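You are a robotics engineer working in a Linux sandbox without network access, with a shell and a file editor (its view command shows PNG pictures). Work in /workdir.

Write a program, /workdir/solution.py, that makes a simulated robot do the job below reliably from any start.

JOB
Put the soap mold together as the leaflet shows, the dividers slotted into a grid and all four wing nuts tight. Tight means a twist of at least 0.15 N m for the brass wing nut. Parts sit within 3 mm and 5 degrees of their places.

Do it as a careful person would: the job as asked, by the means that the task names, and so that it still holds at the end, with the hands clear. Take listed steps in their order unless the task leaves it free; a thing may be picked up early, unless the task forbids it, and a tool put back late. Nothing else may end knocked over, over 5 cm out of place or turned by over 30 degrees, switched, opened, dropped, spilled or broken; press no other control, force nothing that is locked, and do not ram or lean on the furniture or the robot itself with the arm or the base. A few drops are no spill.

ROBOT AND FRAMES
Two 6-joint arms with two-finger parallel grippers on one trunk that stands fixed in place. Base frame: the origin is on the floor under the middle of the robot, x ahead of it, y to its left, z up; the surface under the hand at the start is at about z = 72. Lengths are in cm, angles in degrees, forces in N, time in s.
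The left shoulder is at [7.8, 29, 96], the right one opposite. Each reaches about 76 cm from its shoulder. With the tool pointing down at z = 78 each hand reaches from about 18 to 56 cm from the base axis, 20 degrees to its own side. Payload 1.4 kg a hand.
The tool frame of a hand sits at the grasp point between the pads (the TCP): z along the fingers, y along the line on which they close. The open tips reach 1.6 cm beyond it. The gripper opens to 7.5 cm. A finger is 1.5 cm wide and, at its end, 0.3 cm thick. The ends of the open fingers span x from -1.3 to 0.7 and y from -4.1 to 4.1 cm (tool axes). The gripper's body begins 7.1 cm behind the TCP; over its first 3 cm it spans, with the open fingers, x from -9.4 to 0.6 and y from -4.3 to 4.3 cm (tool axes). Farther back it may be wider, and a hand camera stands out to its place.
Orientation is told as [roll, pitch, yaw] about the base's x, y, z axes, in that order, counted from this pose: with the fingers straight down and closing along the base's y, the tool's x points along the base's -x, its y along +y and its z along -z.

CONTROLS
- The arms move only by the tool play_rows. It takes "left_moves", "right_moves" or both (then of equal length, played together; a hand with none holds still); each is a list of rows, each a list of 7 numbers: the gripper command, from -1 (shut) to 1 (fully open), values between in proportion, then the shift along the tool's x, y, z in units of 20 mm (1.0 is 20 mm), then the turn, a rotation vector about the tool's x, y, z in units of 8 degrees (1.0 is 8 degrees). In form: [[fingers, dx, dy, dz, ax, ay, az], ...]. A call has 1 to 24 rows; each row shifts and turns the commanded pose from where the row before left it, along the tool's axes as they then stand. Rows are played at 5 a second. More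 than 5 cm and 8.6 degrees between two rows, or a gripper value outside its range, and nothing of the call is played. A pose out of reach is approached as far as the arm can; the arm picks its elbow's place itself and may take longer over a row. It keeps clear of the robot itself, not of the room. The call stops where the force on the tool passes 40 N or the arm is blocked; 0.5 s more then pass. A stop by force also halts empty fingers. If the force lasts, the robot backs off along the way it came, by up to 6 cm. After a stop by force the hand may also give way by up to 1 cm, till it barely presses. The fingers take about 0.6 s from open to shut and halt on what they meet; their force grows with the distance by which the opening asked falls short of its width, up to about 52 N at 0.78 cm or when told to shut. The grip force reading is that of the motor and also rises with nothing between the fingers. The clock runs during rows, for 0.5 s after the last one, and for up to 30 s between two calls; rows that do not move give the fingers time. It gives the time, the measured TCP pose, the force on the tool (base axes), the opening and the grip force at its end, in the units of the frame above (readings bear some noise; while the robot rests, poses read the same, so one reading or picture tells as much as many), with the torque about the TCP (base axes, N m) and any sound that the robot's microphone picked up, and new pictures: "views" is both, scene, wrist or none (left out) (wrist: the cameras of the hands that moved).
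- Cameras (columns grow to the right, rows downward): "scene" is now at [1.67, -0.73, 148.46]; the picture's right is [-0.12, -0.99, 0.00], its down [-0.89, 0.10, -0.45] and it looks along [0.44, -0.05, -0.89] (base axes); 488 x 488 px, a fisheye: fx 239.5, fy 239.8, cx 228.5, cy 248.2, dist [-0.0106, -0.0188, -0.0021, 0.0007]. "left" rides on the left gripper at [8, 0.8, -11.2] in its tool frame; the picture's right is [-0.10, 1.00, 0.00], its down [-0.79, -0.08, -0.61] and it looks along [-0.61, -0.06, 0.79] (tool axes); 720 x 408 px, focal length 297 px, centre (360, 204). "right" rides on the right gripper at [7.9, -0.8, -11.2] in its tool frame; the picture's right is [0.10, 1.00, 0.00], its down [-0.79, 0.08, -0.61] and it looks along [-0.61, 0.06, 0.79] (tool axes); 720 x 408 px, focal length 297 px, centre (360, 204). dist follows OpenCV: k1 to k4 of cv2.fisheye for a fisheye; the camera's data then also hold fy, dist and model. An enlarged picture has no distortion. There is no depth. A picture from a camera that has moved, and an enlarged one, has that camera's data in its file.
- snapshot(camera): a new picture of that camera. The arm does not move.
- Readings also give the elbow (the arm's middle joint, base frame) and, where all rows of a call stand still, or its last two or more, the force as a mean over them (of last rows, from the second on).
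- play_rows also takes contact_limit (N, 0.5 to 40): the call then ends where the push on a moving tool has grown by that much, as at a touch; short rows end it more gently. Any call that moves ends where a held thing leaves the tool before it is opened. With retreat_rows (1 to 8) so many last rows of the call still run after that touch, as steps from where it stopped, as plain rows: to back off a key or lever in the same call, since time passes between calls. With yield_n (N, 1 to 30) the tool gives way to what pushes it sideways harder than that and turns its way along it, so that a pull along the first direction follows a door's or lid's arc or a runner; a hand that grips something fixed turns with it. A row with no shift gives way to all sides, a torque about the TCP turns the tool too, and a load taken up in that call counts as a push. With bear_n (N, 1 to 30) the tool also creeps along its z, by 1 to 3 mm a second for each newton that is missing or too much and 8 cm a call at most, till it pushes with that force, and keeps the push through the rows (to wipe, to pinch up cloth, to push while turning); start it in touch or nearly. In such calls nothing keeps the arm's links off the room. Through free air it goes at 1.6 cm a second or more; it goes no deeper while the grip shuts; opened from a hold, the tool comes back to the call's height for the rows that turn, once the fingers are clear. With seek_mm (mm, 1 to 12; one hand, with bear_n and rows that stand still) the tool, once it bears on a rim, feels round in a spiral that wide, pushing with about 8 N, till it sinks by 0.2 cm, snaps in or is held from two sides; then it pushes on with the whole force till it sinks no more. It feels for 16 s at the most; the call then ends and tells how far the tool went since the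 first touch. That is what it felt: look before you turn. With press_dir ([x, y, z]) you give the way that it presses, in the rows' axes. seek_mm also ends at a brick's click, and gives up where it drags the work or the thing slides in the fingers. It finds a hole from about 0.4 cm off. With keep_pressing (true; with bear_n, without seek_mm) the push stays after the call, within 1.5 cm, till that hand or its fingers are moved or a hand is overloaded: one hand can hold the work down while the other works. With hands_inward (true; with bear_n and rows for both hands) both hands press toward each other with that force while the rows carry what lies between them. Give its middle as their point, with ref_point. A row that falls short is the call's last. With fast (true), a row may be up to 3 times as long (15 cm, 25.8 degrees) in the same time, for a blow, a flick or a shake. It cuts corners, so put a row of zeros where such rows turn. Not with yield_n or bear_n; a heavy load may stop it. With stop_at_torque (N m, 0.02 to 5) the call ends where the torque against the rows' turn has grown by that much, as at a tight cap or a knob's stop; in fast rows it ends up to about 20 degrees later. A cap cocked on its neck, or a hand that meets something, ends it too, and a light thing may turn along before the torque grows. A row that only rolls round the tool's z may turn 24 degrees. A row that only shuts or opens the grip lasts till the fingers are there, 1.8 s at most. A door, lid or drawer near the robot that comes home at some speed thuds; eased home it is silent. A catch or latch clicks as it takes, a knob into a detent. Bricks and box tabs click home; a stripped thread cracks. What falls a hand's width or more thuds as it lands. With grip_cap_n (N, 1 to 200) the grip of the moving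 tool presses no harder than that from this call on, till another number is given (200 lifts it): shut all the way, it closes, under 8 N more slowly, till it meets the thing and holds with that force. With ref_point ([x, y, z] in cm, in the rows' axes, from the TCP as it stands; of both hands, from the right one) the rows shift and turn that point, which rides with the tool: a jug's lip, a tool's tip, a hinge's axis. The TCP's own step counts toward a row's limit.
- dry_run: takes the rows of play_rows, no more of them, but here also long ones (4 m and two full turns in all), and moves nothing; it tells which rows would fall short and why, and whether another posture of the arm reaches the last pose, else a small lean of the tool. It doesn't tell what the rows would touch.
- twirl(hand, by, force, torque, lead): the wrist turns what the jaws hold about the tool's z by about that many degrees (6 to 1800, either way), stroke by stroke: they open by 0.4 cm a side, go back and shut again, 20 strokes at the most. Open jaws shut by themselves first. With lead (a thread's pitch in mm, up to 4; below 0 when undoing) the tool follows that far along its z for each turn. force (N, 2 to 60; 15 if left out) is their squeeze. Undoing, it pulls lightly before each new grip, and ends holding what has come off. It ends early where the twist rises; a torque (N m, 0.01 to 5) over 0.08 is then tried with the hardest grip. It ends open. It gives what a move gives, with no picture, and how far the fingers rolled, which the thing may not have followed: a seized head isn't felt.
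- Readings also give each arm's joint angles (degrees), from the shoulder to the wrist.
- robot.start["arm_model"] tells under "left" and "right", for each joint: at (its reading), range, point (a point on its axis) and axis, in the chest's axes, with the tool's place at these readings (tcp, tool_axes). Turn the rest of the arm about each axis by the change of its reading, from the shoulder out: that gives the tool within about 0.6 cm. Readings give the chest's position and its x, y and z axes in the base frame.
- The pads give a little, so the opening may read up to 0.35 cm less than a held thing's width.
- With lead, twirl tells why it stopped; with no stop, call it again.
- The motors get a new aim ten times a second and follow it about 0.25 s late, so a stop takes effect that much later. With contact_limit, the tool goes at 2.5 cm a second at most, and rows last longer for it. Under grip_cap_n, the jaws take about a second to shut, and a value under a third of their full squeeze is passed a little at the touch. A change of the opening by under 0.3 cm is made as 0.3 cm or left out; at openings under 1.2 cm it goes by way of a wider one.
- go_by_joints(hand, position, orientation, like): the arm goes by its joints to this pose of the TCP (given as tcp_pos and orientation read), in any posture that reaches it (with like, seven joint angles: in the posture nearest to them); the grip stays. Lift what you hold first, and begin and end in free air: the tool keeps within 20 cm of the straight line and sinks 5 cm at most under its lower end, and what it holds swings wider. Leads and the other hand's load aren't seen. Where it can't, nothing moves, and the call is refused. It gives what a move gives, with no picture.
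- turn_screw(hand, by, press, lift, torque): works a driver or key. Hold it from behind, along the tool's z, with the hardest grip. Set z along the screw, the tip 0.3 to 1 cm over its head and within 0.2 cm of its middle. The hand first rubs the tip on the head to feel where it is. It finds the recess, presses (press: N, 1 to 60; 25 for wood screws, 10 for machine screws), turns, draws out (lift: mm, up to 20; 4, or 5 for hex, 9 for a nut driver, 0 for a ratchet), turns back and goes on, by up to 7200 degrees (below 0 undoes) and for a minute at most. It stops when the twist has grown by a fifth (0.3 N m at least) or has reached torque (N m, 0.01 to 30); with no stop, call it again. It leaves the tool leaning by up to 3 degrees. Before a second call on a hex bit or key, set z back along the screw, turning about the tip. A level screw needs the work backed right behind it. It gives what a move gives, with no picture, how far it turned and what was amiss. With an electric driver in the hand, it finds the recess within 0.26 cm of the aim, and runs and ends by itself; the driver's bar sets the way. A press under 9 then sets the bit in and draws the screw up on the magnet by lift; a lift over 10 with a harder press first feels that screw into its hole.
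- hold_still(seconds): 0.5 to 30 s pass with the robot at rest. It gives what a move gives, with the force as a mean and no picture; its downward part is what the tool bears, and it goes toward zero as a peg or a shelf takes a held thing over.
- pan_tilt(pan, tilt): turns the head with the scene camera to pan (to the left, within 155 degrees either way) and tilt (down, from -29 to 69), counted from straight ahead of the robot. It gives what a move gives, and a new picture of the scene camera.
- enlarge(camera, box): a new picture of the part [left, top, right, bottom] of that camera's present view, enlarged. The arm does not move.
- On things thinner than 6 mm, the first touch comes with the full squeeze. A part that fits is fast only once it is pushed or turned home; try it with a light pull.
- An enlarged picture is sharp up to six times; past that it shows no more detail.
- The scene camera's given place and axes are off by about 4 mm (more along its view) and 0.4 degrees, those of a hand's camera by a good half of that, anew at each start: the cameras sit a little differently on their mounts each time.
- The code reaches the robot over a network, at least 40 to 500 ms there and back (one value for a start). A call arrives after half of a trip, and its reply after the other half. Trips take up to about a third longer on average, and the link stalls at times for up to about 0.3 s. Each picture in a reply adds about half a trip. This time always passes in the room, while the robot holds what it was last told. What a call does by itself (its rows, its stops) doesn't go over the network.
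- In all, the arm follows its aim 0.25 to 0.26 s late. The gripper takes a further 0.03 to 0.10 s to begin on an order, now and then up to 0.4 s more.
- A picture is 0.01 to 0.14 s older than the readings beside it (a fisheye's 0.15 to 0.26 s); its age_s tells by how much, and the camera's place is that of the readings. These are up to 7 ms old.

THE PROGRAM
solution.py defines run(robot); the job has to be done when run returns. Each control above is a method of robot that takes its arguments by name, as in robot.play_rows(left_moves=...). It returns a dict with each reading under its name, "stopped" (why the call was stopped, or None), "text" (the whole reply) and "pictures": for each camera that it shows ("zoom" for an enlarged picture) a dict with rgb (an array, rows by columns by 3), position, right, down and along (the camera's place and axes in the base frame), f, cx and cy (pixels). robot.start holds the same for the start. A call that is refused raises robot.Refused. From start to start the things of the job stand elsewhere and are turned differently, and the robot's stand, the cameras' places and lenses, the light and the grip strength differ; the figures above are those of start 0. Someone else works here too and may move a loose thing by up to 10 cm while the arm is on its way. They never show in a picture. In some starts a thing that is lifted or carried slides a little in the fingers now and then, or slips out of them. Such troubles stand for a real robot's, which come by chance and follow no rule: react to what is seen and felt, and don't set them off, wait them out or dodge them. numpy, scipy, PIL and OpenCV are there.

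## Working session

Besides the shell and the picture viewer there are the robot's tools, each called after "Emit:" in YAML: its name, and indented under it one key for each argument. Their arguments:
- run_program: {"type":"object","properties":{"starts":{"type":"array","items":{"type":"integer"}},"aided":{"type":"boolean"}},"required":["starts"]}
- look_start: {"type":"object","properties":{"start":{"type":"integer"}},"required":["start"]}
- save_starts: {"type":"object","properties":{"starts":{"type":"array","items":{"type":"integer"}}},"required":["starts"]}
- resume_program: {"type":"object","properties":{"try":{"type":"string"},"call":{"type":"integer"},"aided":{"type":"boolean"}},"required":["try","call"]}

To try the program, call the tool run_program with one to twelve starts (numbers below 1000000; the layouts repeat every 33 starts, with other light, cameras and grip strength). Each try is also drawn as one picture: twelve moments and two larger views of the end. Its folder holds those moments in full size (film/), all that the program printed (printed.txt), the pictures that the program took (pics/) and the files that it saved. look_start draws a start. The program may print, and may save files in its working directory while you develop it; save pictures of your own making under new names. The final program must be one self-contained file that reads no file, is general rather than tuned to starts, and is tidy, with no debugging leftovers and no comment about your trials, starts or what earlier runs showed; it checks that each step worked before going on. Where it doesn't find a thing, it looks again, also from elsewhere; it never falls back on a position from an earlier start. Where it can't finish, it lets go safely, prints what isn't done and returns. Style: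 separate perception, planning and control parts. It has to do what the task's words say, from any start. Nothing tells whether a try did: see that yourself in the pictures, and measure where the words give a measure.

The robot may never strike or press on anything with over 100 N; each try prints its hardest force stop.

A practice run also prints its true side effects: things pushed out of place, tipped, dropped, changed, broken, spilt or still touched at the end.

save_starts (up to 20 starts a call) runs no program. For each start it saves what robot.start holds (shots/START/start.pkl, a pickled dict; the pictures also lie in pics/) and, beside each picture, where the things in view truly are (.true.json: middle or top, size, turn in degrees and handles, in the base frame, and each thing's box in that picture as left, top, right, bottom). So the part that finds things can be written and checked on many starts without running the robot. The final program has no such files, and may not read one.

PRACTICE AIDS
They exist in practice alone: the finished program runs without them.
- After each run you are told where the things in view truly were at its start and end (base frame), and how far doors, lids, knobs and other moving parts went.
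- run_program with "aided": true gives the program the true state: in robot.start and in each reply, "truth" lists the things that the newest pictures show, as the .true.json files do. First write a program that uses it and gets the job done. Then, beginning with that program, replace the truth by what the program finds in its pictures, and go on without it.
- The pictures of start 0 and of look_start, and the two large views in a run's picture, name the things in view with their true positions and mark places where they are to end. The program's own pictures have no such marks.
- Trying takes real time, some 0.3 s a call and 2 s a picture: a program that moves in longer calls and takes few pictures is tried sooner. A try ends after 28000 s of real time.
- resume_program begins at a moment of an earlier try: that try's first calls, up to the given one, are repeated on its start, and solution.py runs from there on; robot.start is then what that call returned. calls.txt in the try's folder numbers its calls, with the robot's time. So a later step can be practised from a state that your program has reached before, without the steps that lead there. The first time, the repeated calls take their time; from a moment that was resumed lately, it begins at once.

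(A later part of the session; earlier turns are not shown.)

```bash
cd /workdir; cat dev/src/f_control.py dev/src/g_calib.py
```

```text
# ======================================================================================
# Control: moving the soft arms and looking through their cameras
# ======================================================================================

LAG = np.array([0.27, 0.3, 0.38, 0.27, 0.33, 0.32]) * DEG   # how far friction holds a joint behind its command
SHOULDER_LAG = 0.011 * DEG                                  # how that grows at the shoulder with each cm of reach
SCATTER = 0.12 * DEG                                        # how unevenly a joint comes to rest
BACKLASH = 0.08 * DEG
ROWS_PER_CALL = 24
OUT_OF_REACH = "a pose was out of reach"
JOINT_CHOICES = [np.array(choice) for choice in itertools.product((False, True), repeat=6)]


class Arm:
    """What is known of one arm: its readings, its command and what it holds."""

    def __init__(self, hand, reply):
        self.hand, self.side = hand, HANDS[hand]
        self.model = ArmModel(self.side)
        self.joints = read_joints(reply, hand)
        self.command = self.joints.copy()
        self.drive = np.zeros(6)          # the way in which each joint was last driven, from -1 to 1
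        self.slack = np.zeros(6)          # the side of its backlash on which each joint stands
        self.trim = np.eye(4)             # what the last look added to the model's tool pose
        self.picture, self.tint = reply["pictures"][hand], np.zeros(3)
        self.mount = inverse(Chain(self.joints, self.side).tool) @ told_pose(self.picture)
        self.width = self.opening = reply[hand + "_grip_width"]
        self.load = self.hold = None      # the held body, and its pose in the tool's axes

    @property
    def true_joints(self):
        return self.joints - BACKLASH * self.slack

    @property
    def tool(self):
        return self.trim @ self.model.tool(self.true_joints)

    @property
    def lag(self):
        reach = length((Chain(self.joints, self.side).tool[:3, 3] - SHOULDER * (1, self.side, 1))[:2])
        return LAG + SHOULDER_LAG * reach * (np.arange(6) == 1)

    def joints_for(self, tools):
        return self.model.joints_for(inverse(self.trim) @ tools)

    def read(self, reply):
        joints = read_joints(reply, self.hand)
        self.slack = np.clip(self.slack + (joints - self.joints) / (2 * BACKLASH), -1, 1)
        self.joints, self.width = joints, reply[self.hand + "_grip_width"]
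        if self.load:
            self.load.pose = self.tool @ self.hold

    def press_depth(self, newtons):
        """How far below what it touches the tool is to be led, to press with about that force."""
        return float(np.clip(newtons * Chain(self.joints, self.side).give(Z), 0.15, 1.2))

    def links(self):
        """The arm as it stands, for telling what it hides from the head camera."""
        places = apply(self.model.shoulder, Chain(self.joints + self.model.offsets, self.side).places)
        links = [Body("robot", frame(a, tool_axes(b - a, Y + 0.01 * X)), shape)
                 for a, b, shape in zip(places[1:], places[2:], ARM_LINKS)]
        return links + [Body("robot", self.tool, CAMERA_STICK)]

    def row_to(self, command):
        step = inverse(Chain(self.command, self.side).tool) @ Chain(command, self.side).tool
        self.command = command
        fingers = np.clip(2 * self.opening / FULL_OPENING - 1, -1, 1)
        return [float(v) for v in (fingers, *step[:3, 3] / 2, *turn_of(step[:3, :3]) / (8 * DEG))]

    def commands_along(self, path):
        """Commands that lead the joints along a path, ahead of them by their friction."""
        commands, before, lag = [], self.joints, self.lag
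        for joints in path:
            self.drive = np.clip(self.drive + (joints - before) / SCATTER, -1, 1)
            commands.append(joints + self.drive * lag)
            before = joints
        return commands

    def learn_command(self, moved):
        """After a move in free air the readings show where the command stands."""
        miss = self.joints + self.drive * self.lag - self.command
        self.command = self.command + miss * moved * np.where(np.abs(miss) > 4 * SCATTER, 0.85, 0.35)

    def best_step(self, goal, point, weights):
        """The joint turns that bring the tool nearest to a goal; a joint that turns also adds its scatter."""
        tool = self.tool
        miss = twist_between(tool, goal)
        miss[:3] = apply(goal @ inverse(tool), point) - point
        miss = weights @ miss
        rates = weights @ Chain(self.true_joints + self.model.offsets, self.side).rates(
            apply(inverse(self.trim @ self.model.shoulder), point))
        best, least = None, np.inf
        for choice in JOINT_CHOICES:
            step = np.zeros(6)
            step[choice] = np.linalg.lstsq(rates[:, choice], miss, rcond=None)[0]
            cost = ((rates @ step - miss) ** 2).sum() + ((rates[:, choice] * SCATTER) ** 2).sum()
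            if cost < least:
                best, least = step, cost
        return best, length(miss)


def spaced(side, waypoints, pace, degrees=7.5):
    """Joint angles through waypoints, a row apart at a pace in cm per row, easing in and out."""
    waypoints = np.array(waypoints)
    if np.isnan(waypoints).any():
        raise Trouble("a path leaves the arm's reach")
    dense = [waypoints[0]]
    for a, b in zip(waypoints, waypoints[1:]):
        dense += list(np.linspace(a, b, int(np.abs(b - a).max() / (4 * DEG)) + 2)[1:])
    tools = [Chain(joints, side).tool for joints in dense]
    steps = [twist_between(a, b) for a, b in zip(tools, tools[1:])]
    times = np.cumsum([0] + [max(length(s[:3]) / pace, length(s[3:]) / (degrees * DEG), 1e-6) for s in steps])
    count = int(np.ceil(times[-1])) + (times[-1] > 3)
    speeds = np.ones(max(count, 1))
    if times[-1] > 3:
        speeds[[0, -1]] = 0.5
    moments = np.cumsum(speeds) / speeds.sum() * times[-1]
    return list(np.column_stack([np.interp(moments, times, column) for column in np.array(dense).T]))


class Rig:
    """The robot: two arms and the head camera."""

    HEAD_TILT = 58
    OVERVIEW = ([68, 175, 218, 325], [158, 175, 308, 325], [250, 175, 400, 325])

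    def __init__(self, robot):
        self.robot, self.reply = robot, robot.start
        self.arms = [Arm(hand, robot.start) for hand in HANDS]
        self.head_error, self.tint, self.stop = np.eye(4), np.zeros(3), None
        self.fisheye = robot.start["pictures"]["scene"]

    def _read(self, reply):
        self.reply = reply
        for arm in self.arms:
            arm.read(reply)
        return reply

    def send(self, commands, **options):
        """Plays joint commands for one arm or both; tells whether they ran without a stop."""
        rows = {arm: [] for arm in commands}
        for i in range(max(len(path) for path in commands.values())):
            goals = {arm: path[min(i, len(path) - 1)] for arm, path in commands.items()}
            steps = [twist_between(Chain(arm.command, arm.side).tool, Chain(goal, arm.side).tool)
                     for arm, goal in goals.items()]
            pieces = int(max(max(length(s[:3]) / 4.6, length(s[3:]) / (8.2 * DEG)) for s in steps)) + 1
            for arm, goal in goals.items():
                rows[arm] += [arm.row_to(joints) for joints in np.linspace(arm.command, goal, pieces + 1)[1:]]
        count = len(next(iter(rows.values())))
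        for first in range(0, count, ROWS_PER_CALL):
            moves = {arm.hand + "_moves": rows[arm][first:first + ROWS_PER_CALL] for arm in commands}
            last = first + ROWS_PER_CALL >= count
            given = {key: value for key, value in options.items() if last or key != "views"}
            reply = self._read(self.robot.play_rows(**moves, **given))
            self.stop = reply["stopped"] or (OUT_OF_REACH if "out of reach" in reply["text"] else None)
            if self.stop:
                for arm in commands:
                    arm.command, arm.drive = arm.joints.copy(), np.zeros(6)
                return False
        return True

    def follow(self, paths, free=True, **options):
        """Leads arms along paths of joint angles; free says that they touch nothing."""
        before = {arm: arm.joints for arm in paths}
        done = self.send({arm: arm.commands_along(path) for arm, path in paths.items()}, **options)
        if done and free:
            for arm in paths:
                arm.learn_command(np.abs(arm.joints - before[arm]) > 3 * SCATTER)
        return done

    def line_path(self, arm, goals, pace):
        """Joint angles along straight lines from where the tool is through some poses."""
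        poses = [arm.tool]
        for goal in goals:
            start, twist = poses[-1], twist_between(poses[-1], goal)
            count = int(max(length(twist[:3]) / 1.5, length(twist[3:]) / (6 * DEG))) + 1
            poses += [blend(start, goal, (i + 1) / count) for i in range(count)]
        return spaced(arm.side, [arm.joints, *arm.joints_for(np.array(poses[1:]))], pace)

    def line(self, arm, *goals, pace=1.5, free=True, **options):
        return self.follow({arm: self.line_path(arm, goals, pace)}, free, **options)

    def nudge(self, arm, goal, point, tolerances, free=True):
        """Turns single joints to bring a point, given in the tool's axes, toward its place at a goal.

        The tolerances are for shifts along and turns about three axes: along the pads, across them, and up.
        Tells False if there is nothing to gain.
        """
        across = unit(goal[:3, 1] * (1, 1, 0))
        weights = np.kron(np.eye(2), [np.cross(across, Z), across, Z]) / np.array(tolerances)[:, None]
        step, miss = arm.best_step(goal, apply(arm.tool, point), weights)
        if miss < 1.2 or not step.any():
            return False
        before, moved = arm.joints, step != 0
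        arm.drive = np.where(moved, np.sign(step), 0.5 * arm.drive)
        backlash = moved * BACKLASH * (arm.drive - arm.slack)
        done = self.send({arm: [before + step + backlash + arm.drive * arm.lag]})
        if done and free:
            arm.learn_command(moved * np.where(np.abs(arm.joints - before) > SCATTER, 1, 0.7))
        return done

    def settle(self, arm, goal, point, tolerances, tries):
        for _ in range(tries):
            if not self.nudge(arm, goal, point, tolerances):
                break

    def set_opening(self, arms, opening, **options):
        """Opens the fingers to a width, or shuts them."""
        for arm in arms:
            arm.opening = opening
        self.send({arm: [arm.command] for arm in arms}, **options)

    # ---- cameras ----

    def hand_view(self, arm, picture=None):
        picture = picture or self.robot.snapshot(camera=arm.hand)["pictures"][arm.hand]
        return View(picture, arm.tool @ arm.mount, gripper_bodies(arm.tool, arm.width), tint=arm.tint)

    def close_view(self, arm, point, span):
        """An enlarged picture of a hand's camera that shows a span in cm round a point."""
        whole = View(arm.picture, arm.tool @ arm.mount)
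        pixel, depth = whole.project(point)
        half = np.clip(span * whole.f / depth / whole.size[1], 1 / 6, 0.9) * whole.size / 2
        middle = np.clip(pixel, half, whole.size - half)
        box = [int(v) for v in (*(middle - half), *(middle + half))]
        return self.hand_view(arm, self.robot.enlarge(camera=arm.hand, box=box)["pictures"]["zoom"])

    def aim_head(self, pan=0):
        self.fisheye = self._read(self.robot.pan_tilt(pan=pan, tilt=self.HEAD_TILT))["pictures"]["scene"]

    def head_view(self, box):
        picture = self.robot.enlarge(camera="scene", box=[int(v) for v in box])["pictures"]["zoom"]
        return View(picture, self.head_error @ told_pose(picture),
                    [body for arm in self.arms for body in gripper_bodies(arm.tool, arm.width)],
                    [body for arm in self.arms for body in arm.links()], self.tint)

    def head_view_of(self, point, span):
        """An enlarged picture of the head camera that shows a span in cm round a point."""
        local = apply(inverse(self.head_error @ told_pose(self.fisheye)), point)
        middle = unit(local[:2]) * angle_between(local, Z) * self.fisheye["f"] + (self.fisheye["cx"], self.fisheye["cy"])
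        half = max(span / 2 / length(local) * self.fisheye["f"], 41)
        return self.head_view([*(middle - half), *(middle + half)])

    def overview(self):
        return [self.head_view(box) for box in self.OVERVIEW]


# ======================================================================================
# Calibration: what the cameras tell about the arms
# ======================================================================================

# Postures of the left arm, as joint angles in degrees.
PARKED = (71, 9, 7, -16, 0, -11)
TOUR = [(7, 19, 11, -30, 0, 78), (-4, 15, 24, -67, 0, 60), (12, 12, 24, -36, 0, 0), (10, 50, -38, -18, -31, -43),
        (-14, 48, -33, -10, 0, 0), (-14, 22, 2, -24, 0, -90), (-8, 12, 20, -45, 22, -70), (-28, 16, 14, -30, 0, 9)]


def posture(degrees, side):
    return np.multiply(degrees, (side, 1, 1, 1, side, side)) * DEG


def calibrate_mount(arm, views):
    """Finds the camera's place on the hand from the fingers, which alone stay sharp in the mean picture."""
    sideways = frame((0, 0, 300), turn(Y * np.pi / 2))
    mean = dict(views[0].picture, rgb=np.mean([view.rgb for view in views], 0))
    view = View(mean, sideways @ arm.mount)
    fingers = [Body("finger", sideways @ frame((0, side * arm.width / 2, 0)),
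                    finger_shape(side, FINGER, FINGER_SECTIONS[:3])) for side in both(1)]
    match = fit([view], fingers, [Freedom([view], view.eye, spread_of(0.3, 0.2))], searches=2, gap=3.0)
    arm.mount = inverse(sideways) @ view.pose
    return match.quality()


def calibrate(rig, things, head_views):
    """Shows the table to both hand cameras in several postures and fits cameras, things and arm models."""
    sights = {arm: [] for arm in rig.arms}
    for place in TOUR:
        paths = {arm: spaced(arm.side, [arm.joints, posture(place, arm.side)], 3.5)
                 for arm in rig.arms}
        rig.follow({arm: path + path[-1:] for arm, path in paths.items()}, views="wrist")
        for arm in rig.arms:
            sights[arm].append((arm.true_joints, rig.hand_view(arm, rig.reply["pictures"][arm.hand])))
    targets = [body for body in things if body.kind not in ROUGH_KINDS]
    for arm in rig.arms:
        calibrate_mount(arm, [view for _, view in sights[arm]])
        good = []
        for joints, view in sights[arm]:
            model = ArmModel.learnt(arm.side, [(q, v.pose @ inverse(arm.mount)) for q, v in good]) \
                if good else arm.model
            tool = model.tool(joints)
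            view = View(view.picture, tool @ arm.mount, gripper_bodies(tool, arm.width))
            spread = spread_of(0.5, 1.5) if len(good) > 1 else spread_of(0.8, (2.5, 2.5, 4))
            match = fit([view], targets, [Freedom([view], tool[:3, 3], spread)], things, searches=3, gap=8.0)
            if match.quality() > 0.3 and match.support() > 50:
                good.append((joints, view))
        if len(good) < 4:
            raise Trouble(f"the {arm.hand} camera does not make out the kit")
        sights[arm] = good
    hand_views = [view for arm in rig.arms for _, view in sights[arm]]
    for _ in range(2):
        freedoms = [Freedom(head_views, head_views[0].eye, spread_of(0.5, 0.5))] \
            + [Freedom([view], view.eye, spread_of(0.5, 1.0)) for view in hand_views] \
            + [sliding(group, 0.5, 5 if group[0].kind == "nut" else 1) for group in rigid_groups(things)]
        fit(head_views + hand_views, targets, freedoms, things, searches=0, gap=8.0)
    rig.head_error = head_views[0].pose @ inverse(head_views[0].told)
    rig.tint = rig.tint + tint_of(head_views, things)
    for arm in rig.arms:
        arm.tint = tint_of([view for _, view in sights[arm]], things)
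        arm.model = ArmModel.learnt(arm.side, [(q, view.pose @ inverse(arm.mount)) for q, view in sights[arm]])
    return sights
```

```bash
cd /workdir; cat dev/src/h_skills.py
```

```text
# ======================================================================================
# Control: taking, setting down and fitting parts
# ======================================================================================

HOVER = 0.35                 # how high a part is held over what it is to go into
# Where a part is tried in turn, from where the pictures put its seat.
TAPS = [radius * np.array([np.cos(2.4 * i), np.sin(2.4 * i)])
        for i, radius in enumerate([0, 0, 0.08, 0.08, 0, 0.1, 0.1, 0.1, 0.12, 0.12, 0.15, 0.15, 0.15, 0.2, 0.2, 0.2])]


class Astray(Trouble):
    """A thing is not where it was believed to be."""


class Bench:
    """What is known of the things on the table."""

    def __init__(self, things):
        self.things, self.base, self.fitted = things, things[0], []

    def groups(self):
        """Bodies that move together."""
        mold = [self.base] + self.fitted
        return [mold] + rigid_groups([body for body in self.things if body not in mold])

    def loose(self, kind):
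        return [body for body in self.things if body.kind == kind and body not in self.fitted]

    def free_seats(self, kind, base_pose=None):
        base_pose = self.base.pose if base_pose is None else base_pose
        taken = [apply(inverse(self.base.pose), body.position) for body in self.fitted if body.kind == kind]
        return [[base_pose @ pose for pose in seat] for seat in seats_of(kind)
                if all(length(seat[0][:2, 3] - place[:2]) > 1.5 for place in taken)]

    def terrain(self, *without):
        return Terrain([body for body in self.things if body not in without])


def clamped(hold, kind):
    """A part's pose in the tool's axes once the jaws have centred it and turned it square to themselves."""
    normal = hold[:3, 2 if pinches(kind, inverse(hold)) else 1]
    aim = Y * np.sign(normal[1])
    hold = twisted(hold, np.r_[0, 0, 0, unit(np.cross(normal, aim)) * angle_between(normal, aim)], GRIP_POINT)
    return shifted(hold, -Y * apply(hold, Z * HUB_HEIGHT / 2 * (kind == "nut"))[1])


def feet(body, pose=None):
    """The two ends of a part's lower edge."""
    reach = 0.0 if body.kind == "nut" else body.shape.high[0] - 1.0
    return apply(body.pose if pose is None else pose, [(x, 0, body.shape.low[2]) for x in both(reach)])


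class Hands:
    """The robot's ways of handling parts, each checked by sight and by feel."""

    def __init__(self, rig, bench):
        self.rig, self.bench = rig, bench

    # ---- looking ----

    def look(self, arm, unsure=None, slack=(0.4, 3), head=False, close=None):
        """Fits the hand, its load and the things near it to new pictures.

        A body that is unsure may be off by the slack, in cm and degrees. Close is a point to enlarge.
        """
        bench, hand = self.bench, Body("robot", arm.tool, PALM)
        views = [self.rig.hand_view(arm)] + ([self.rig.close_view(arm, close, 7)] if close is not None else [])
        load = [arm.load] if arm.load else []
        main = [Freedom(views + [hand] + load, hand.position, spread_of(0.25, 0.5))]
        groups = [[body for body in group if body is not arm.load] for group in bench.groups()]
        groups = [g for g in groups if any(b.kind not in ROUGH_KINDS and length(b.position - hand.position) < 32 for b in g)]
        main += [freedom for group in groups if unsure in group for freedom in resting_freedoms(group, *slack)]
        others = [sliding(group, 0.15, 4 if group[0].kind == "nut" else 0.5) for group in groups if unsure not in group]
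        if head:
            middle = (arm.load or bench.base).position
            views.append(self.rig.head_view_of(0.6 * middle + 0.4 * bench.base.position, 36))
            main.append(Freedom(views[-1:], views[-1].eye, spread_of(0.15, 0.15)))
        targets = [body for group in groups for body in group if body.kind not in ROUGH_KINDS]
        if targets:
            fit(views, targets, main, bench.things, searches=2, gap=6.0)
        if load:
            play = (3, 4, 5) if arm.load.kind == "nut" else (0.4, 3.0, 0.4)
            main.append(Freedom(load, apply(hand.pose, GRIP_POINT), spread_of((0.3, 0.04, 0.3), play, hand.pose[:3, :3])))
            fit(views, load, main[-1:], bench.things, searches=2, gap=4.0)
        match = fit(views, load + targets, main + others, bench.things, searches=0, gap=5.0)
        arm.trim = hand.pose @ inverse(arm.model.tool(arm.true_joints))
        if load:
            arm.hold = inverse(hand.pose) @ arm.load.pose
        self.views = views
        return match

    # ---- moving ----

    def _check(self, arm, done):
        if arm.load and (arm.width < 0.12 or "left the tool" in (self.rig.stop or "")):
            raise Astray(f"the {arm.load.kind} has slipped out of the fingers")
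        if not done:
            raise Trouble(f"the {arm.hand} arm was stopped: {self.rig.stop}")

    def line(self, arm, *goals, **options):
        self._check(arm, self.rig.line(arm, *goals, **options))

    def _fly(self, arm, joints):
        for _ in range(3):
            legs = way_through_air(arm, self.bench.terrain(arm.load), joints)
            path = [step for leg, pace in zip(legs, (2.0, 3.0, 2.0)) if np.abs(leg[-1] - leg[0]).max() > 0.002
                    for step in spaced(arm.side, leg, pace)]
            done = not path or self.rig.follow({arm: path})
            if self.rig.stop != OUT_OF_REACH:
                break
        self._check(arm, done)

    def park(self, arm):
        parked = posture(PARKED, arm.side)
        if np.abs(arm.joints - parked).max() > 5 * DEG:
            arm.trim = np.eye(4)
            self._fly(arm, parked)

    def travel(self, arm, tool, alone=True):
        """Takes a hand through the air to a pose, with the other arm out of the way."""
        for other in self.rig.arms:
            if other is not arm and alone:
                self.park(other)
        if length(arm.tool[:3, 3] - tool[:3, 3]) > 8:
            arm.trim = np.eye(4)
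        self._fly(arm, arm.joints_for(tool))

    def back_off(self, arm, distance=3.5):
        """Draws the hand up from where it is, leaning toward its own axis as far as the reach asks."""
        tool = arm.tool
        for lean in (0.5, 1, 3):
            goal = shifted(tool, distance * unit(Z - lean * tool[:3, 2]))
            if joint_margin(arm.joints_for(goal)) > 0:
                break
        self.line(arm, goal)

    def let_go(self, arm, opening):
        arm.load = arm.hold = None
        self.rig.set_opening([arm], opening)

    # ---- taking and setting down ----

    def take(self, pick):
        """Takes a body and lifts it a little. Tells False if a look has shown that the pick must be planned anew."""
        arm, body, rig = pick.arm, pick.body, self.rig
        arm.opening = pick.opening
        self.travel(arm, pick.before(pick.tool))
        planned, small = level_pose(body), body.kind == "nut"
        match = self.look(arm, body, (0.4, 10 if small else 2.5), close=body.position if small else None)
        report("take", arm.hand, body.kind, round(match.quality(body), 2), tw(planned, body.pose), "skew", pick.skew / DEG)
        if match.quality(body) < LEAST_QUALITY:
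            body.pose = planned
            raise Astray(f"the {body.kind} is not where it was")
        if body.kind.endswith("wall"):
            face_grooves(self.views, body, self.bench.things)
        change = twist_between(planned, level_pose(body))
        if length(change[:3]) > 1.0 or length(change[3:]) > 12 * DEG:
            return False
        tool = pick.tool
        self.line(arm, pick.before(tool), shifted(tool, Z * (0.15 if small else 0)), pace=1.0)
        if small:
            rig.settle(arm, tool, FINGER_TIP, [0.12, 0.25, 0.07] + [2 * DEG] * 3, 4)
        report("  down", (inverse(tool) @ arm.tool)[:3, 3], tw(tool, arm.tool)[2:])
        rig.set_opening([arm], 0, grip_cap_n=200)
        report("  shut", arm.width, (inverse(tool) @ arm.tool)[:3, 3])
        surplus = 0 if pick.skewed else arm.width - grip_width(body.kind, pick.grasp)
        if arm.width < 0.12 or not abs(surplus) < 0.4:
            self.let_go(arm, pick.opening)
            self.back_off(arm)
            raise Astray(f"the fingers did not close well on the {body.kind}")
        turned = twisted(body.pose, np.r_[0, 0, 0, pick.skew], apply(tool, GRIP_POINT))
        arm.load, arm.hold = body, clamped(inverse(arm.tool) @ turned, body.kind)
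        self.line(arm, shifted(arm.tool, Z * 2.0), pace=0.8)
        return True

    def touch_down(self, arm, tool):
        """Lowers the hand past a pose till it stays behind its command, because the load has met the table."""
        press = min(arm.press_depth(4), 0.5)
        for depth in press + np.array([0.1, 0.35, 0.6, 0.85]):
            self.line(arm, shifted(tool, -Z * depth), pace=0.3, free=False)
            report("  touch", round(depth, 2), round(arm.tool[2, 3] - tool[2, 3], 2), self.rig.reply[arm.hand + "_ft_force"])
            if arm.tool[2, 3] - (tool[2, 3] - depth) > max(0.6 * press, 0.2):
                return

    def set_down(self, arm, rest, grasp):
        """Sets the load down on the table and finds out how it has come to rest."""
        body = arm.load
        tool = resting_tools(body.kind, rest[None], grasp[None])[0, 0]
        self.travel(arm, shifted(tool, Z * 2.0))
        self.line(arm, shifted(tool, Z * 0.4), pace=0.8)
        self.touch_down(arm, tool)
        report("  set", tw(tool, arm.tool))
        landed = body.pose
        if pinches(body.kind, grasp) and rest[2, 2] > 0.9:
            self.let_go(arm, arm.width + 0.7)
            away = -unit(tool[:3, 2] * (1, 1, 0))
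            self.line(arm, shifted(arm.tool, 2.0 * away + 0.3 * Z), pace=0.4, free=False)
        else:
            self.let_go(arm, min(arm.width + 2.0, FULL_OPENING))
        self.back_off(arm)
        body.pose = shifted(rest, (landed[:3, 3] - rest[:3, 3]) * (1, 1, 0))
        small, planned = body.kind == "nut", body.pose
        match = self.look(arm, body, (0.4, 10 if small else 2.5), close=body.position if small else None)
        report("  lies", round(match.quality(body), 2), tw(planned, body.pose))
        if match.quality(body) < LEAST_QUALITY:
            raise Astray(f"the {body.kind} has not stayed as it was set down")

    # ---- drawing the base ----

    def draw_base(self, goal):
        """Draws the base to a goal with both hands on its near studs."""
        rig, base = self.rig, self.bench.base
        grasps = {arm: stud_grasp(arm, self.bench.terrain(base), base, goal)[1] for arm in rig.arms}
        for arm in rig.arms:
            self.park(arm)
        for arm, grasp in grasps.items():
            arm.opening = 2.6
            self.travel(arm, shifted(base.pose @ grasp, Z * 5), alone=False)
            if self.look(arm, base, (0.3, 1)).quality(base) < LEAST_QUALITY:
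                raise Astray("the base is not where it was")
        for arm, grasp in grasps.items():
            self.line(arm, shifted(base.pose @ grasp, Z * 4.5), base.pose @ grasp, pace=1.2)
        rig.set_opening(rig.arms, 0, grip_cap_n=200)
        report("studs", [arm.width for arm in rig.arms])
        if min(arm.width for arm in rig.arms) > 0.2:
            holds = {arm: inverse(base.pose) @ arm.tool for arm in rig.arms}
            aim = base.pose
            for _ in range(3):
                start, aim = aim, twisted(aim, twist_between(base.pose, goal), aim[:3, 3])
                count = int(length(aim[:3, 3] - start[:3, 3]) / 1.0) + 2
                poses = np.array([blend(start, aim, share) for share in np.linspace(0, 1, count)[1:]])
                paths = {arm: arm.joints_for(poses @ holds[arm]) for arm in rig.arms}
                good = min(np.cumprod((joint_margin(path) > 0) & (body_margin(np.nan_to_num(path), arm.side) > 0)).sum()
                           for arm, path in paths.items())
                if good == 0 or not rig.follow({arm: list(path[:good]) for arm, path in paths.items()}, free=False):
                    break
                studs = [apply(arm.tool @ inverse(holds[arm]), (-STUD_X, arm.side * STUD_Y, STUD_TOP - 3)) for arm in rig.arms]
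                yaw = np.arctan2(*(studs[0] - studs[1])[1::-1]) - np.pi / 2
                base.pose = flat(*np.mean(studs, 0)[:2], TABLE_Z, yaw) @ frame(X * STUD_X)
                if good < len(poses) or length(base.position - goal[:3, 3]) < 0.6:
                    break
            for arm in rig.arms:
                report("drawn", tw(goal @ holds[arm], arm.tool), rig.reply[arm.hand + "_ft_force"])
            rig.follow({arm: [arm.joints] for arm in rig.arms}, free=False)
        rig.set_opening(rig.arms, 2.6)
        for arm in rig.arms:
            self.line(arm, shifted(arm.tool, Z * 5.5))
        planned = base.pose
        match = self.look(rig.arms[0], base, (0.4, 1), head=True)
        report("base", round(match.quality(base), 2), tw(planned, base.pose), tw(goal, base.pose))

    # ---- fitting ----

    def over(self, seat, height, offset=(0, 0)):
        """The pose at a height over a seat that is given in the base's axes."""
        return shifted(self.bench.base.pose @ seat, np.r_[offset, height])

    def height_over(self, body, seat):
        """How high the higher end of a part is over its seat."""
        return float((feet(body) - feet(body, self.over(seat, 0)))[:, 2].max())

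    def steer(self, arm, pose, tries=1, free=True):
        """Nudges the load's lower edge toward its place at a pose."""
        ends = feet(arm.load, arm.hold)
        lever = max(length(ends[0] - ends[1]) / 2, 2.0)
        tolerances = [0.05, 0.05, 0.15, 0.7 * DEG, 0.7 * DEG, 0.05 / lever]
        for _ in range(tries):
            moved = self.rig.nudge(arm, pose @ inverse(arm.hold), ends.mean(0), tolerances, free)
            self._check(arm, not self.rig.stop)
            if not moved:
                break

    def align(self, arm, seat, height):
        """Brings the load near a place over its seat and finds out just where it is."""
        body, base = arm.load, self.bench.base
        for _ in range(4):
            match = self.look(arm, base, (0.2, 0.5), head=True, close=body.position if body.kind == "nut" else None)
            miss = feet(body) - feet(body, self.over(seat, height))
            report("  align", round(match.quality(body), 2), round(match.quality(base), 2), miss.ravel(), tw(inverse(arm.hold), self.grasp)[[0, 2, 4]], truth_miss(self, arm), arm.joints[2] / DEG // 1)
            if match.quality(body) < 0.6 * LEAST_QUALITY:
                raise Astray(f"the {body.kind} is not seen in the fingers")
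            if np.abs(miss).max() < 0.6:
                return
            self.line(arm, self.over(seat, height) @ inverse(arm.hold), pace=0.8)

    def tap(self, arm, seat, level, offset):
        """Lowers the load from just over a level at which it meets the mold; tells whether it has gone in."""
        body = arm.load
        self.steer(arm, self.over(seat, level + HOVER, offset), 4)
        f = lambda: (feet(body) - feet(body, self.over(seat, level))).ravel()
        log = [f()]
        for depth in (0.25, 0.75, 0.9):
            self.steer(arm, self.over(seat, level - depth, offset), free=False)
            sunk = level - self.height_over(body, seat)
            log.append(f())
            if sunk > 0.45 or sunk < 0.15 and depth > 0.5:
                break
        report("  tap", offset, sunk > 0.45, *log)
        return sunk > 0.45

    def enter(self, arm, seat, level):
        """Taps about at a level till the load goes in."""
        for number, offset in enumerate(TAPS):
            if number % 4 == 0:
                self.align(arm, seat, level + HOVER + 0.1)
            if self.tap(arm, seat, level, offset):
                return
            self.line(arm, self.over(seat, level + HOVER + 0.1) @ inverse(arm.hold), pace=0.6)
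        raise Trouble(f"the {arm.load.kind} does not go into its seat")

    def lower(self, arm, seat, height, wiggle=0.0):
        """Lowers the load to a height over its seat; with a wiggle, it also leads it round in circles there."""
        goal, angles = self.over(seat, height), np.linspace(0, 4 * np.pi, 17)
        sizes = wiggle * np.sin(angles / 4) ** 0.5 if wiggle else []
        poses = [goal] + [goal @ flat(size * np.cos(angle), size * np.sin(angle), 0, 0.1 * size * np.sin(1.5 * angle))
                          for size, angle in zip(sizes, angles)]
        tools = np.array(poses) @ inverse(arm.hold)
        path = self.rig.line_path(arm, tools[:1], 0.6) + list(arm.joints_for(tools)[1:])
        self._check(arm, self.rig.follow({arm: path}, free=False))

    def push_home(self, arm, seat, top):
        """Lowers a load that has gone in onto its seat; where it sticks, it is eased and tried again."""
        body = arm.load
        for wiggle in (0, 0, 0.4, 0.7, 0.7, 1.0):
            self.lower(arm, seat, max(self.height_over(body, seat) - 2.0, -0.4) if wiggle else -0.4, wiggle)
            height = self.height_over(body, seat)
            report("  home", wiggle, (feet(body) - feet(body, self.over(seat, 0))).ravel(), self.rig.reply[arm.hand + "_ft_force"], truth_miss(self, arm))
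            if height < 0.35:
                return True
            if not wiggle:
                self.lower(arm, seat, min(height + 0.5, top - 0.5))
        return False

    def fit_in(self, arm, goal):
        """Lowers the load into its seat, lets go of it and checks that it sits there."""
        body, base = arm.load, self.bench.base
        seat, level = inverse(base.pose) @ goal, HANDLING[body.kind].levels[0]
        self.grasp = inverse(arm.hold)
        self.travel(arm, shifted(goal @ inverse(arm.hold), Z * (level + 1.0)))
        for _ in range(2):
            self.enter(arm, seat, level)
            if self.push_home(arm, seat, level):
                break
            self.lower(arm, seat, level + 1.0)
        else:
            raise Trouble(f"the {body.kind} sticks on the way to its seat")
        self.let_go(arm, arm.width + 1.2)
        body.pose = base.pose @ seat
        self.bench.fitted.append(body)
        self.back_off(arm)
```

```bash
cd /workdir; cat dev/rig.py dev/explib2.py; echo ------; cat dev/e16.py | tail -30; echo -----; cat dev/e17.py | tail -50
```

```text
# ---- experiment harness ----
import pickle, time
np.set_printoptions(precision=2,suppress=True,linewidth=200)
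def tw(a,b): return twist_between(a,b)*[1,1,1,57.3,57.3,57.3]
TAP=[];MAX_CALLS=[500];MAX_WALL=[1500];T0=time.time()
class Budget(BaseException): pass
class Tap:
    def __init__(s,robot): s._r=robot; s.log=[('start',{},robot.start,None)]; s.start=robot.start; s.Refused=robot.Refused; s.truth=robot.start.get('truth',[]); s.seen={}; s.time=0; s.looks=[]
    def __getattr__(s,name):
        f=getattr(s._r,name)
        def call(**kw):
            if len(s.log)>MAX_CALLS[0] or time.time()-T0>MAX_WALL[0]: raise Budget('%d calls %.0f s wall'%(len(s.log),time.time()-T0))
            r=f(**kw); s.log.append((name,kw,{k:v for k,v in r.items() if k!='pictures'},None))
            if r.get('truth'): s.truth=r['truth']
            s.time=r.get('time',s.time)
            return r
        return call
TRACE=open('trace.txt','w')
def report(*a): print('%d %.0fs'%(len(TAP[0].log)-1,TAP[0].time),*a,flush=True,file=TRACE)
NAMES={'long wall':'long mold','short wall':'short mold','bar':'bar','white divider':'white','green divider':'green','nut':'nut','base':'base'}
def true_of(body):
    c=[t for t in TAP[0].truth if NAMES[body.kind] in t['name']]
    return min(c,key=lambda t:length(np.array(t['centre'])-body.position)) if c else None
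def truth_miss(hands,arm):
    t,b=true_of(arm.load),true_of(hands.bench.base)
    if not t or not b: return ''
    B=flat(*b['centre'][:2],72,(b['yaw']+90)*DEG)
    mid=apply(arm.load.pose,(arm.load.shape.low+arm.load.shape.high)/2)
    return 'err %s t%s'%(mid-hands.bench.base.position-np.array(t['centre'])+B[:3,3],t['tilt'])
def say(rig,arm,tag=''):
    r=rig.reply;h=arm.hand
    report(tag,'p',arm.tool[:3,3],'o',tool_degrees(arm.tool[:3,:3]),'F',r[h+'_ft_force'],'T',r[h+'_ft_torque'],'w',arm.width,r['stopped'] or '')
def overlay(view,targets,scenery=(),gap=4.0):
    im=np.ascontiguousarray(view.rgb.astype(np.uint8)[...,::-1])
    e=Edges(view,targets,scenery,gap)
    if len(e.owner):
        for p,q in zip(e.pixels,e.scores(1).max(1)):
            cv2.circle(im,tuple(int(v) for v in np.rint(p*16)),12,(0,int(255*min(1,q*2)),int(255*min(1,2-2*q))),-1,cv2.LINE_AA,4)
    return im
_look=Hands.look
def _logged_look(self,arm,*a,**k):
    before=dict(things=[(b.kind,b.pose) for b in self.bench.things],tool=arm.tool,load=self.bench.things.index(arm.load) if arm.load else None)
    m=_look(self,arm,*a,**k);n=len(TAP[0].log)-1
    for i,v in enumerate(self.views):
        cv2.imwrite('look_%04d_%d.jpg'%(n,i),overlay(v,m.targets,self.bench.things),[1,88])
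    return m
Hands.look=_logged_look
def save_state(rig,bench,name):
    st=dict(n=len(TAP[0].log)-1,things=[(b.kind,b.pose) for b in bench.things],fitted=[bench.things.index(b) for b in bench.fitted],head=rig.head_error,tint=rig.tint,fisheye=rig.fisheye,
      arms=[dict({k:v for k,v in a.__dict__.items() if k not in('model','load')},m=a.model.__dict__,load=bench.things.index(a.load) if a.load else None) for a in rig.arms])
    for a in st['arms']: a['picture']=dict(a['picture'],rgb=a['picture']['rgb'].shape)
    st['fisheye']=dict(st['fisheye'],rgb=st['fisheye']['rgb'].shape)
    pickle.dump(st,open('state_%04d_%s.pkl'%(st['n'],name),'wb'))
def load_state(robot,st):
    bench=Bench([Body(k,p) for k,p in st['things']]);bench.fitted=[bench.things[i] for i in st['fitted']]
    rig=Rig.__new__(Rig);rig.robot,rig.reply,rig.head_error=robot,robot.start,st['head'];rig.arms=[];rig.stop=None;rig.tint=st.get('tint',np.array([0,.05,.02]))
    rig.fisheye=dict(st['fisheye'],rgb=np.zeros(st['fisheye']['rgb'],np.uint8))
    for d in st['arms']:
        a=Arm.__new__(Arm);d=dict(d);a.model=ArmModel(d['side']);a.model.__dict__.update(d.pop('m'));a.__dict__.update(d)
        a.picture=dict(a.picture,rgb=np.zeros(a.picture['rgb'],np.uint8))
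        a.tint=d.get('tint',np.array([0,.05,0]) if d['side']>0 else np.array([0,-.12,.11]))
        a.load=None if d['load'] is None else bench.things[d['load']];rig.arms.append(a)
    return rig,bench
def run(robot):
    t=Tap(robot);TAP.append(t)
    try: go(t)
    except Budget as e: print('BUDGET',e)
    except Exception as e:
        import traceback
        print('EXC',repr(e),[(f.name,f.lineno) for f in traceback.extract_tb(e.__traceback__)][-6:])
    finally: print('wall %.0f s, cpu %.0f s, %d calls'%(time.time()-T0,time.process_time(),len(t.log))); pickle.dump(t.log,open('log.pkl','wb'))
def short(t): return t and (t['centre'],t['yaw'],t.get('tilt'))
def resurvey(hands,sus):
    rig,bench=hands.rig,hands.bench
    for a in rig.arms:
        if a.load: hands.let_go(a,4)
        hands.park(a)
    V=rig.overview();T=[b for b in bench.things if b.kind not in ROUGH_KINDS]
    m=fit(V,T,[sliding(g,.15,.5) for g in bench.groups()],bench.things,searches=0,gap=3)
    lost=[b for b in T if (b is sus or m.quality(b)<.2 and m.expected(b)>15) and b not in bench.fitted];report('lost',[(b.kind,round(m.quality(b),2)) for b in lost])
    known=[b for b in bench.things if b not in lost];table=TableMap(V)
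    for b in lost:
        f=find_nuts(table,known,1) if b.kind=='nut' else find_standing(table,b.kind,DARK if b.kind=='bar' else PINE,known,1)
        if f: b.pose=f[0].pose;known.append(b);report('found',b.kind,b.position)
def bring(hands,body,route,clearing=False):
    for n in range(7):
        try:
            r=route();cost,p=r.pick(clearing)
            if p is None: raise Trouble('no pick')
            if not hands.take(p): continue
            a=p.arm
            if not(p.skewed and body.kind=='nut'):
                m=hands.look(a,close=body.position if body.kind=='nut' else None);report('  held',round(m.quality(body),2),a.width,tw(p.grasp,inverse(a.hold)),short(true_of(body)))
            pose,tool,fin=r.place(a,inverse(a.hold),clearing)
            if fin: return a,pose
            hands.set_down(a,pose,inverse(a.hold));report('  true',short(true_of(body)))
            if clearing: return
        except Astray as e:
            report('ASTRAY',e);resurvey(hands,body)
    raise Trouble('bring')
def prep(robot):
    rig=Rig(robot)
    rig.follow({a:spaced(a.side,[a.joints,posture(PARKED,a.side)],3.5) for a in rig.arms})
    rig.aim_head();V=rig.overview();things=survey(V)
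    calibrate(rig,things,V)
    bench=Bench(things);hands=Hands(rig,bench);base=bench.base;arms=rig.arms
    save_state(rig,bench,'calibrated')
    goal=base_goal(arms,things,base);future=Body('base',goal)
    for _ in range(7):
        block=in_the_way(things,base,goal)
        if not block: break
        b=block[0]
        bring(hands,b,lambda:Route(arms,b,goals_for(arms,b.kind,bench.free_seats(b.kind,goal)),bench.terrain(b),Terrain([future]+[t for t in things[1:] if t not in block]),[grown(corridor(base,goal),2),grown(footprint(future),4.5)]),True)
    save_state(rig,bench,'cleared')
    for _ in range(2):
        hands.draw_base(goal)
        if length(base.position-goal[:3,3])<2.5: break
    save_state(rig,bench,'drawn')
    return hands
def assemble(hands,kinds):
    rig,bench=hands.rig,hands.bench;arms=rig.arms
    for kind in kinds:
        for _ in range(len(bench.free_seats(kind))):
            route=lambda b:Route(arms,b,goals_for(arms,kind,bench.free_seats(kind)),bench.terrain(b),None,[grown(footprint(bench.base),3)])
            b=min(bench.loose(kind),key=lambda b:route(b).pick()[0])
            a,pose=bring(hands,b,lambda:route(b))
            hands.fit_in(a,pose);report('FITTED',kind,short(true_of(b)))
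            save_state(rig,bench,kind.replace(' ','_'))
------
    rig.follow({a:spaced(a.side,[a.joints,posture(PARKED,a.side)],3.5) for a in rig.arms})
    rig.aim_head();V=rig.overview();things=survey(V)
    calibrate(rig,things,V)
    bench=Bench(things);hands=Hands(rig,bench);base=bench.base;arms=rig.arms
    save_state(rig,bench,'calibrated')
    goal=base_goal(arms,things,base);future=Body('base',goal)
    for _ in range(7):
        block=in_the_way(things,base,goal)
        if not block: break
        b=block[0]
        bring(hands,b,lambda:Route(arms,b,goals_for(arms,b.kind,bench.free_seats(b.kind,goal)),bench.terrain(b),Terrain([future]+[t for t in things[1:] if t not in block]),[grown(corridor(base,goal),2),grown(footprint(future),4.5)]),True)
    save_state(rig,bench,'cleared')
    for _ in range(2):
        hands.draw_base(goal)
        if length(base.position-goal[:3,3])<2.5: break
    save_state(rig,bench,'drawn')
    return hands
def assemble(hands,kinds):
    rig,bench=hands.rig,hands.bench;arms=rig.arms
    for kind in kinds:
        for _ in range(len(bench.free_seats(kind))):
            route=lambda b:Route(arms,b,goals_for(arms,kind,bench.free_seats(kind)),bench.terrain(b),None,[grown(footprint(bench.base),3)])
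            b=min(bench.loose(kind),key=lambda b:route(b).pick()[0])
            a,pose=bring(hands,b,lambda:route(b))
            hands.fit_in(a,pose);report('FITTED',kind,short(true_of(b)))
            save_state(rig,bench,kind.replace(' ','_'))
def go(robot):
    MAX_CALLS[0]=520;MAX_WALL[0]=900
    hands=prep(robot)
    assemble(hands,['long wall','short wall','white divider','green divider','bar'])
-----
    rig.aim_head();V=rig.overview();things=survey(V)
    calibrate(rig,things,V)
    bench=Bench(things);hands=Hands(rig,bench);base=bench.base;arms=rig.arms
    save_state(rig,bench,'calibrated')
    goal=base_goal(arms,things,base);future=Body('base',goal)
    for _ in range(7):
        block=in_the_way(things,base,goal)
        if not block: break
        b=block[0]
        bring(hands,b,lambda:Route(arms,b,goals_for(arms,b.kind,bench.free_seats(b.kind,goal)),bench.terrain(b),Terrain([future]+[t for t in things[1:] if t not in block]),[grown(corridor(base,goal),2),grown(footprint(future),4.5)]),True)
    save_state(rig,bench,'cleared')
    for _ in range(2):
        hands.draw_base(goal)
        if length(base.position-goal[:3,3])<1.5: break
    save_state(rig,bench,'drawn')
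    return hands
def assemble(hands,kinds):
    rig,bench=hands.rig,hands.bench;arms=rig.arms
    for kind in kinds:
        for _ in range(len(bench.free_seats(kind))):
            route=lambda b:Route(arms,b,goals_for(arms,kind,bench.free_seats(kind)),bench.terrain(b),None,[grown(footprint(bench.base),3)])
            b=min(bench.loose(kind),key=lambda b:route(b).pick()[0])
            a,pose=bring(hands,b,lambda:route(b))
            hands.fit_in(a,pose);report('FITTED',kind,short(true_of(b)))
            save_state(rig,bench,kind.replace(' ','_'))
def go(robot):
    MAX_CALLS[0]=190;MAX_WALL[0]=420
    rig=Rig(robot)
    rig.follow({a:spaced(a.side,[a.joints,posture(PARKED,a.side)],3.5) for a in rig.arms})
    rig.aim_head();V=rig.overview();things=survey(V)
    calibrate(rig,things,V)
    bench=Bench(things);hands=Hands(rig,bench);arms=rig.arms;base=bench.base
    goal=base_goal(arms,things,base)
    for nut in bench.loose('nut'):
      for n in range(4):
        if not lies(nut): break
        try:
            r=Route(arms,nut,goals_for(arms,'nut',bench.free_seats('nut',goal)),bench.terrain(nut))
            cost,p=r.pick(True)
            if p is None or p.skewed: report('nopick',nut.position);print('-',end='');break
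            if not hands.take(p): continue
            a=p.arm;m=hands.look(a,close=nut.position);report('  held',round(m.quality(nut),2),a.width,tw(p.grasp,inverse(a.hold)),'tilt %.0f'%(angle_between(p.grasp[:3,2],-Y)/DEG),short(true_of(nut)))
            pose,tool,fin=r.place(a,inverse(a.hold),True,upright=True)
            try: hands.set_down(a,pose,inverse(a.hold))
            finally: t=true_of(nut);report('  RESULT',short(t));print('U' if t['tilt']<10 else 'L',end='')
        except Astray as e:
            report('ASTRAY',e);print('a',end='');resurvey(hands,nut)
        except Trouble as e:
            report('TROUBLE',e);print('t',end='');resurvey(hands,nut)
      print(' ',end='')
```

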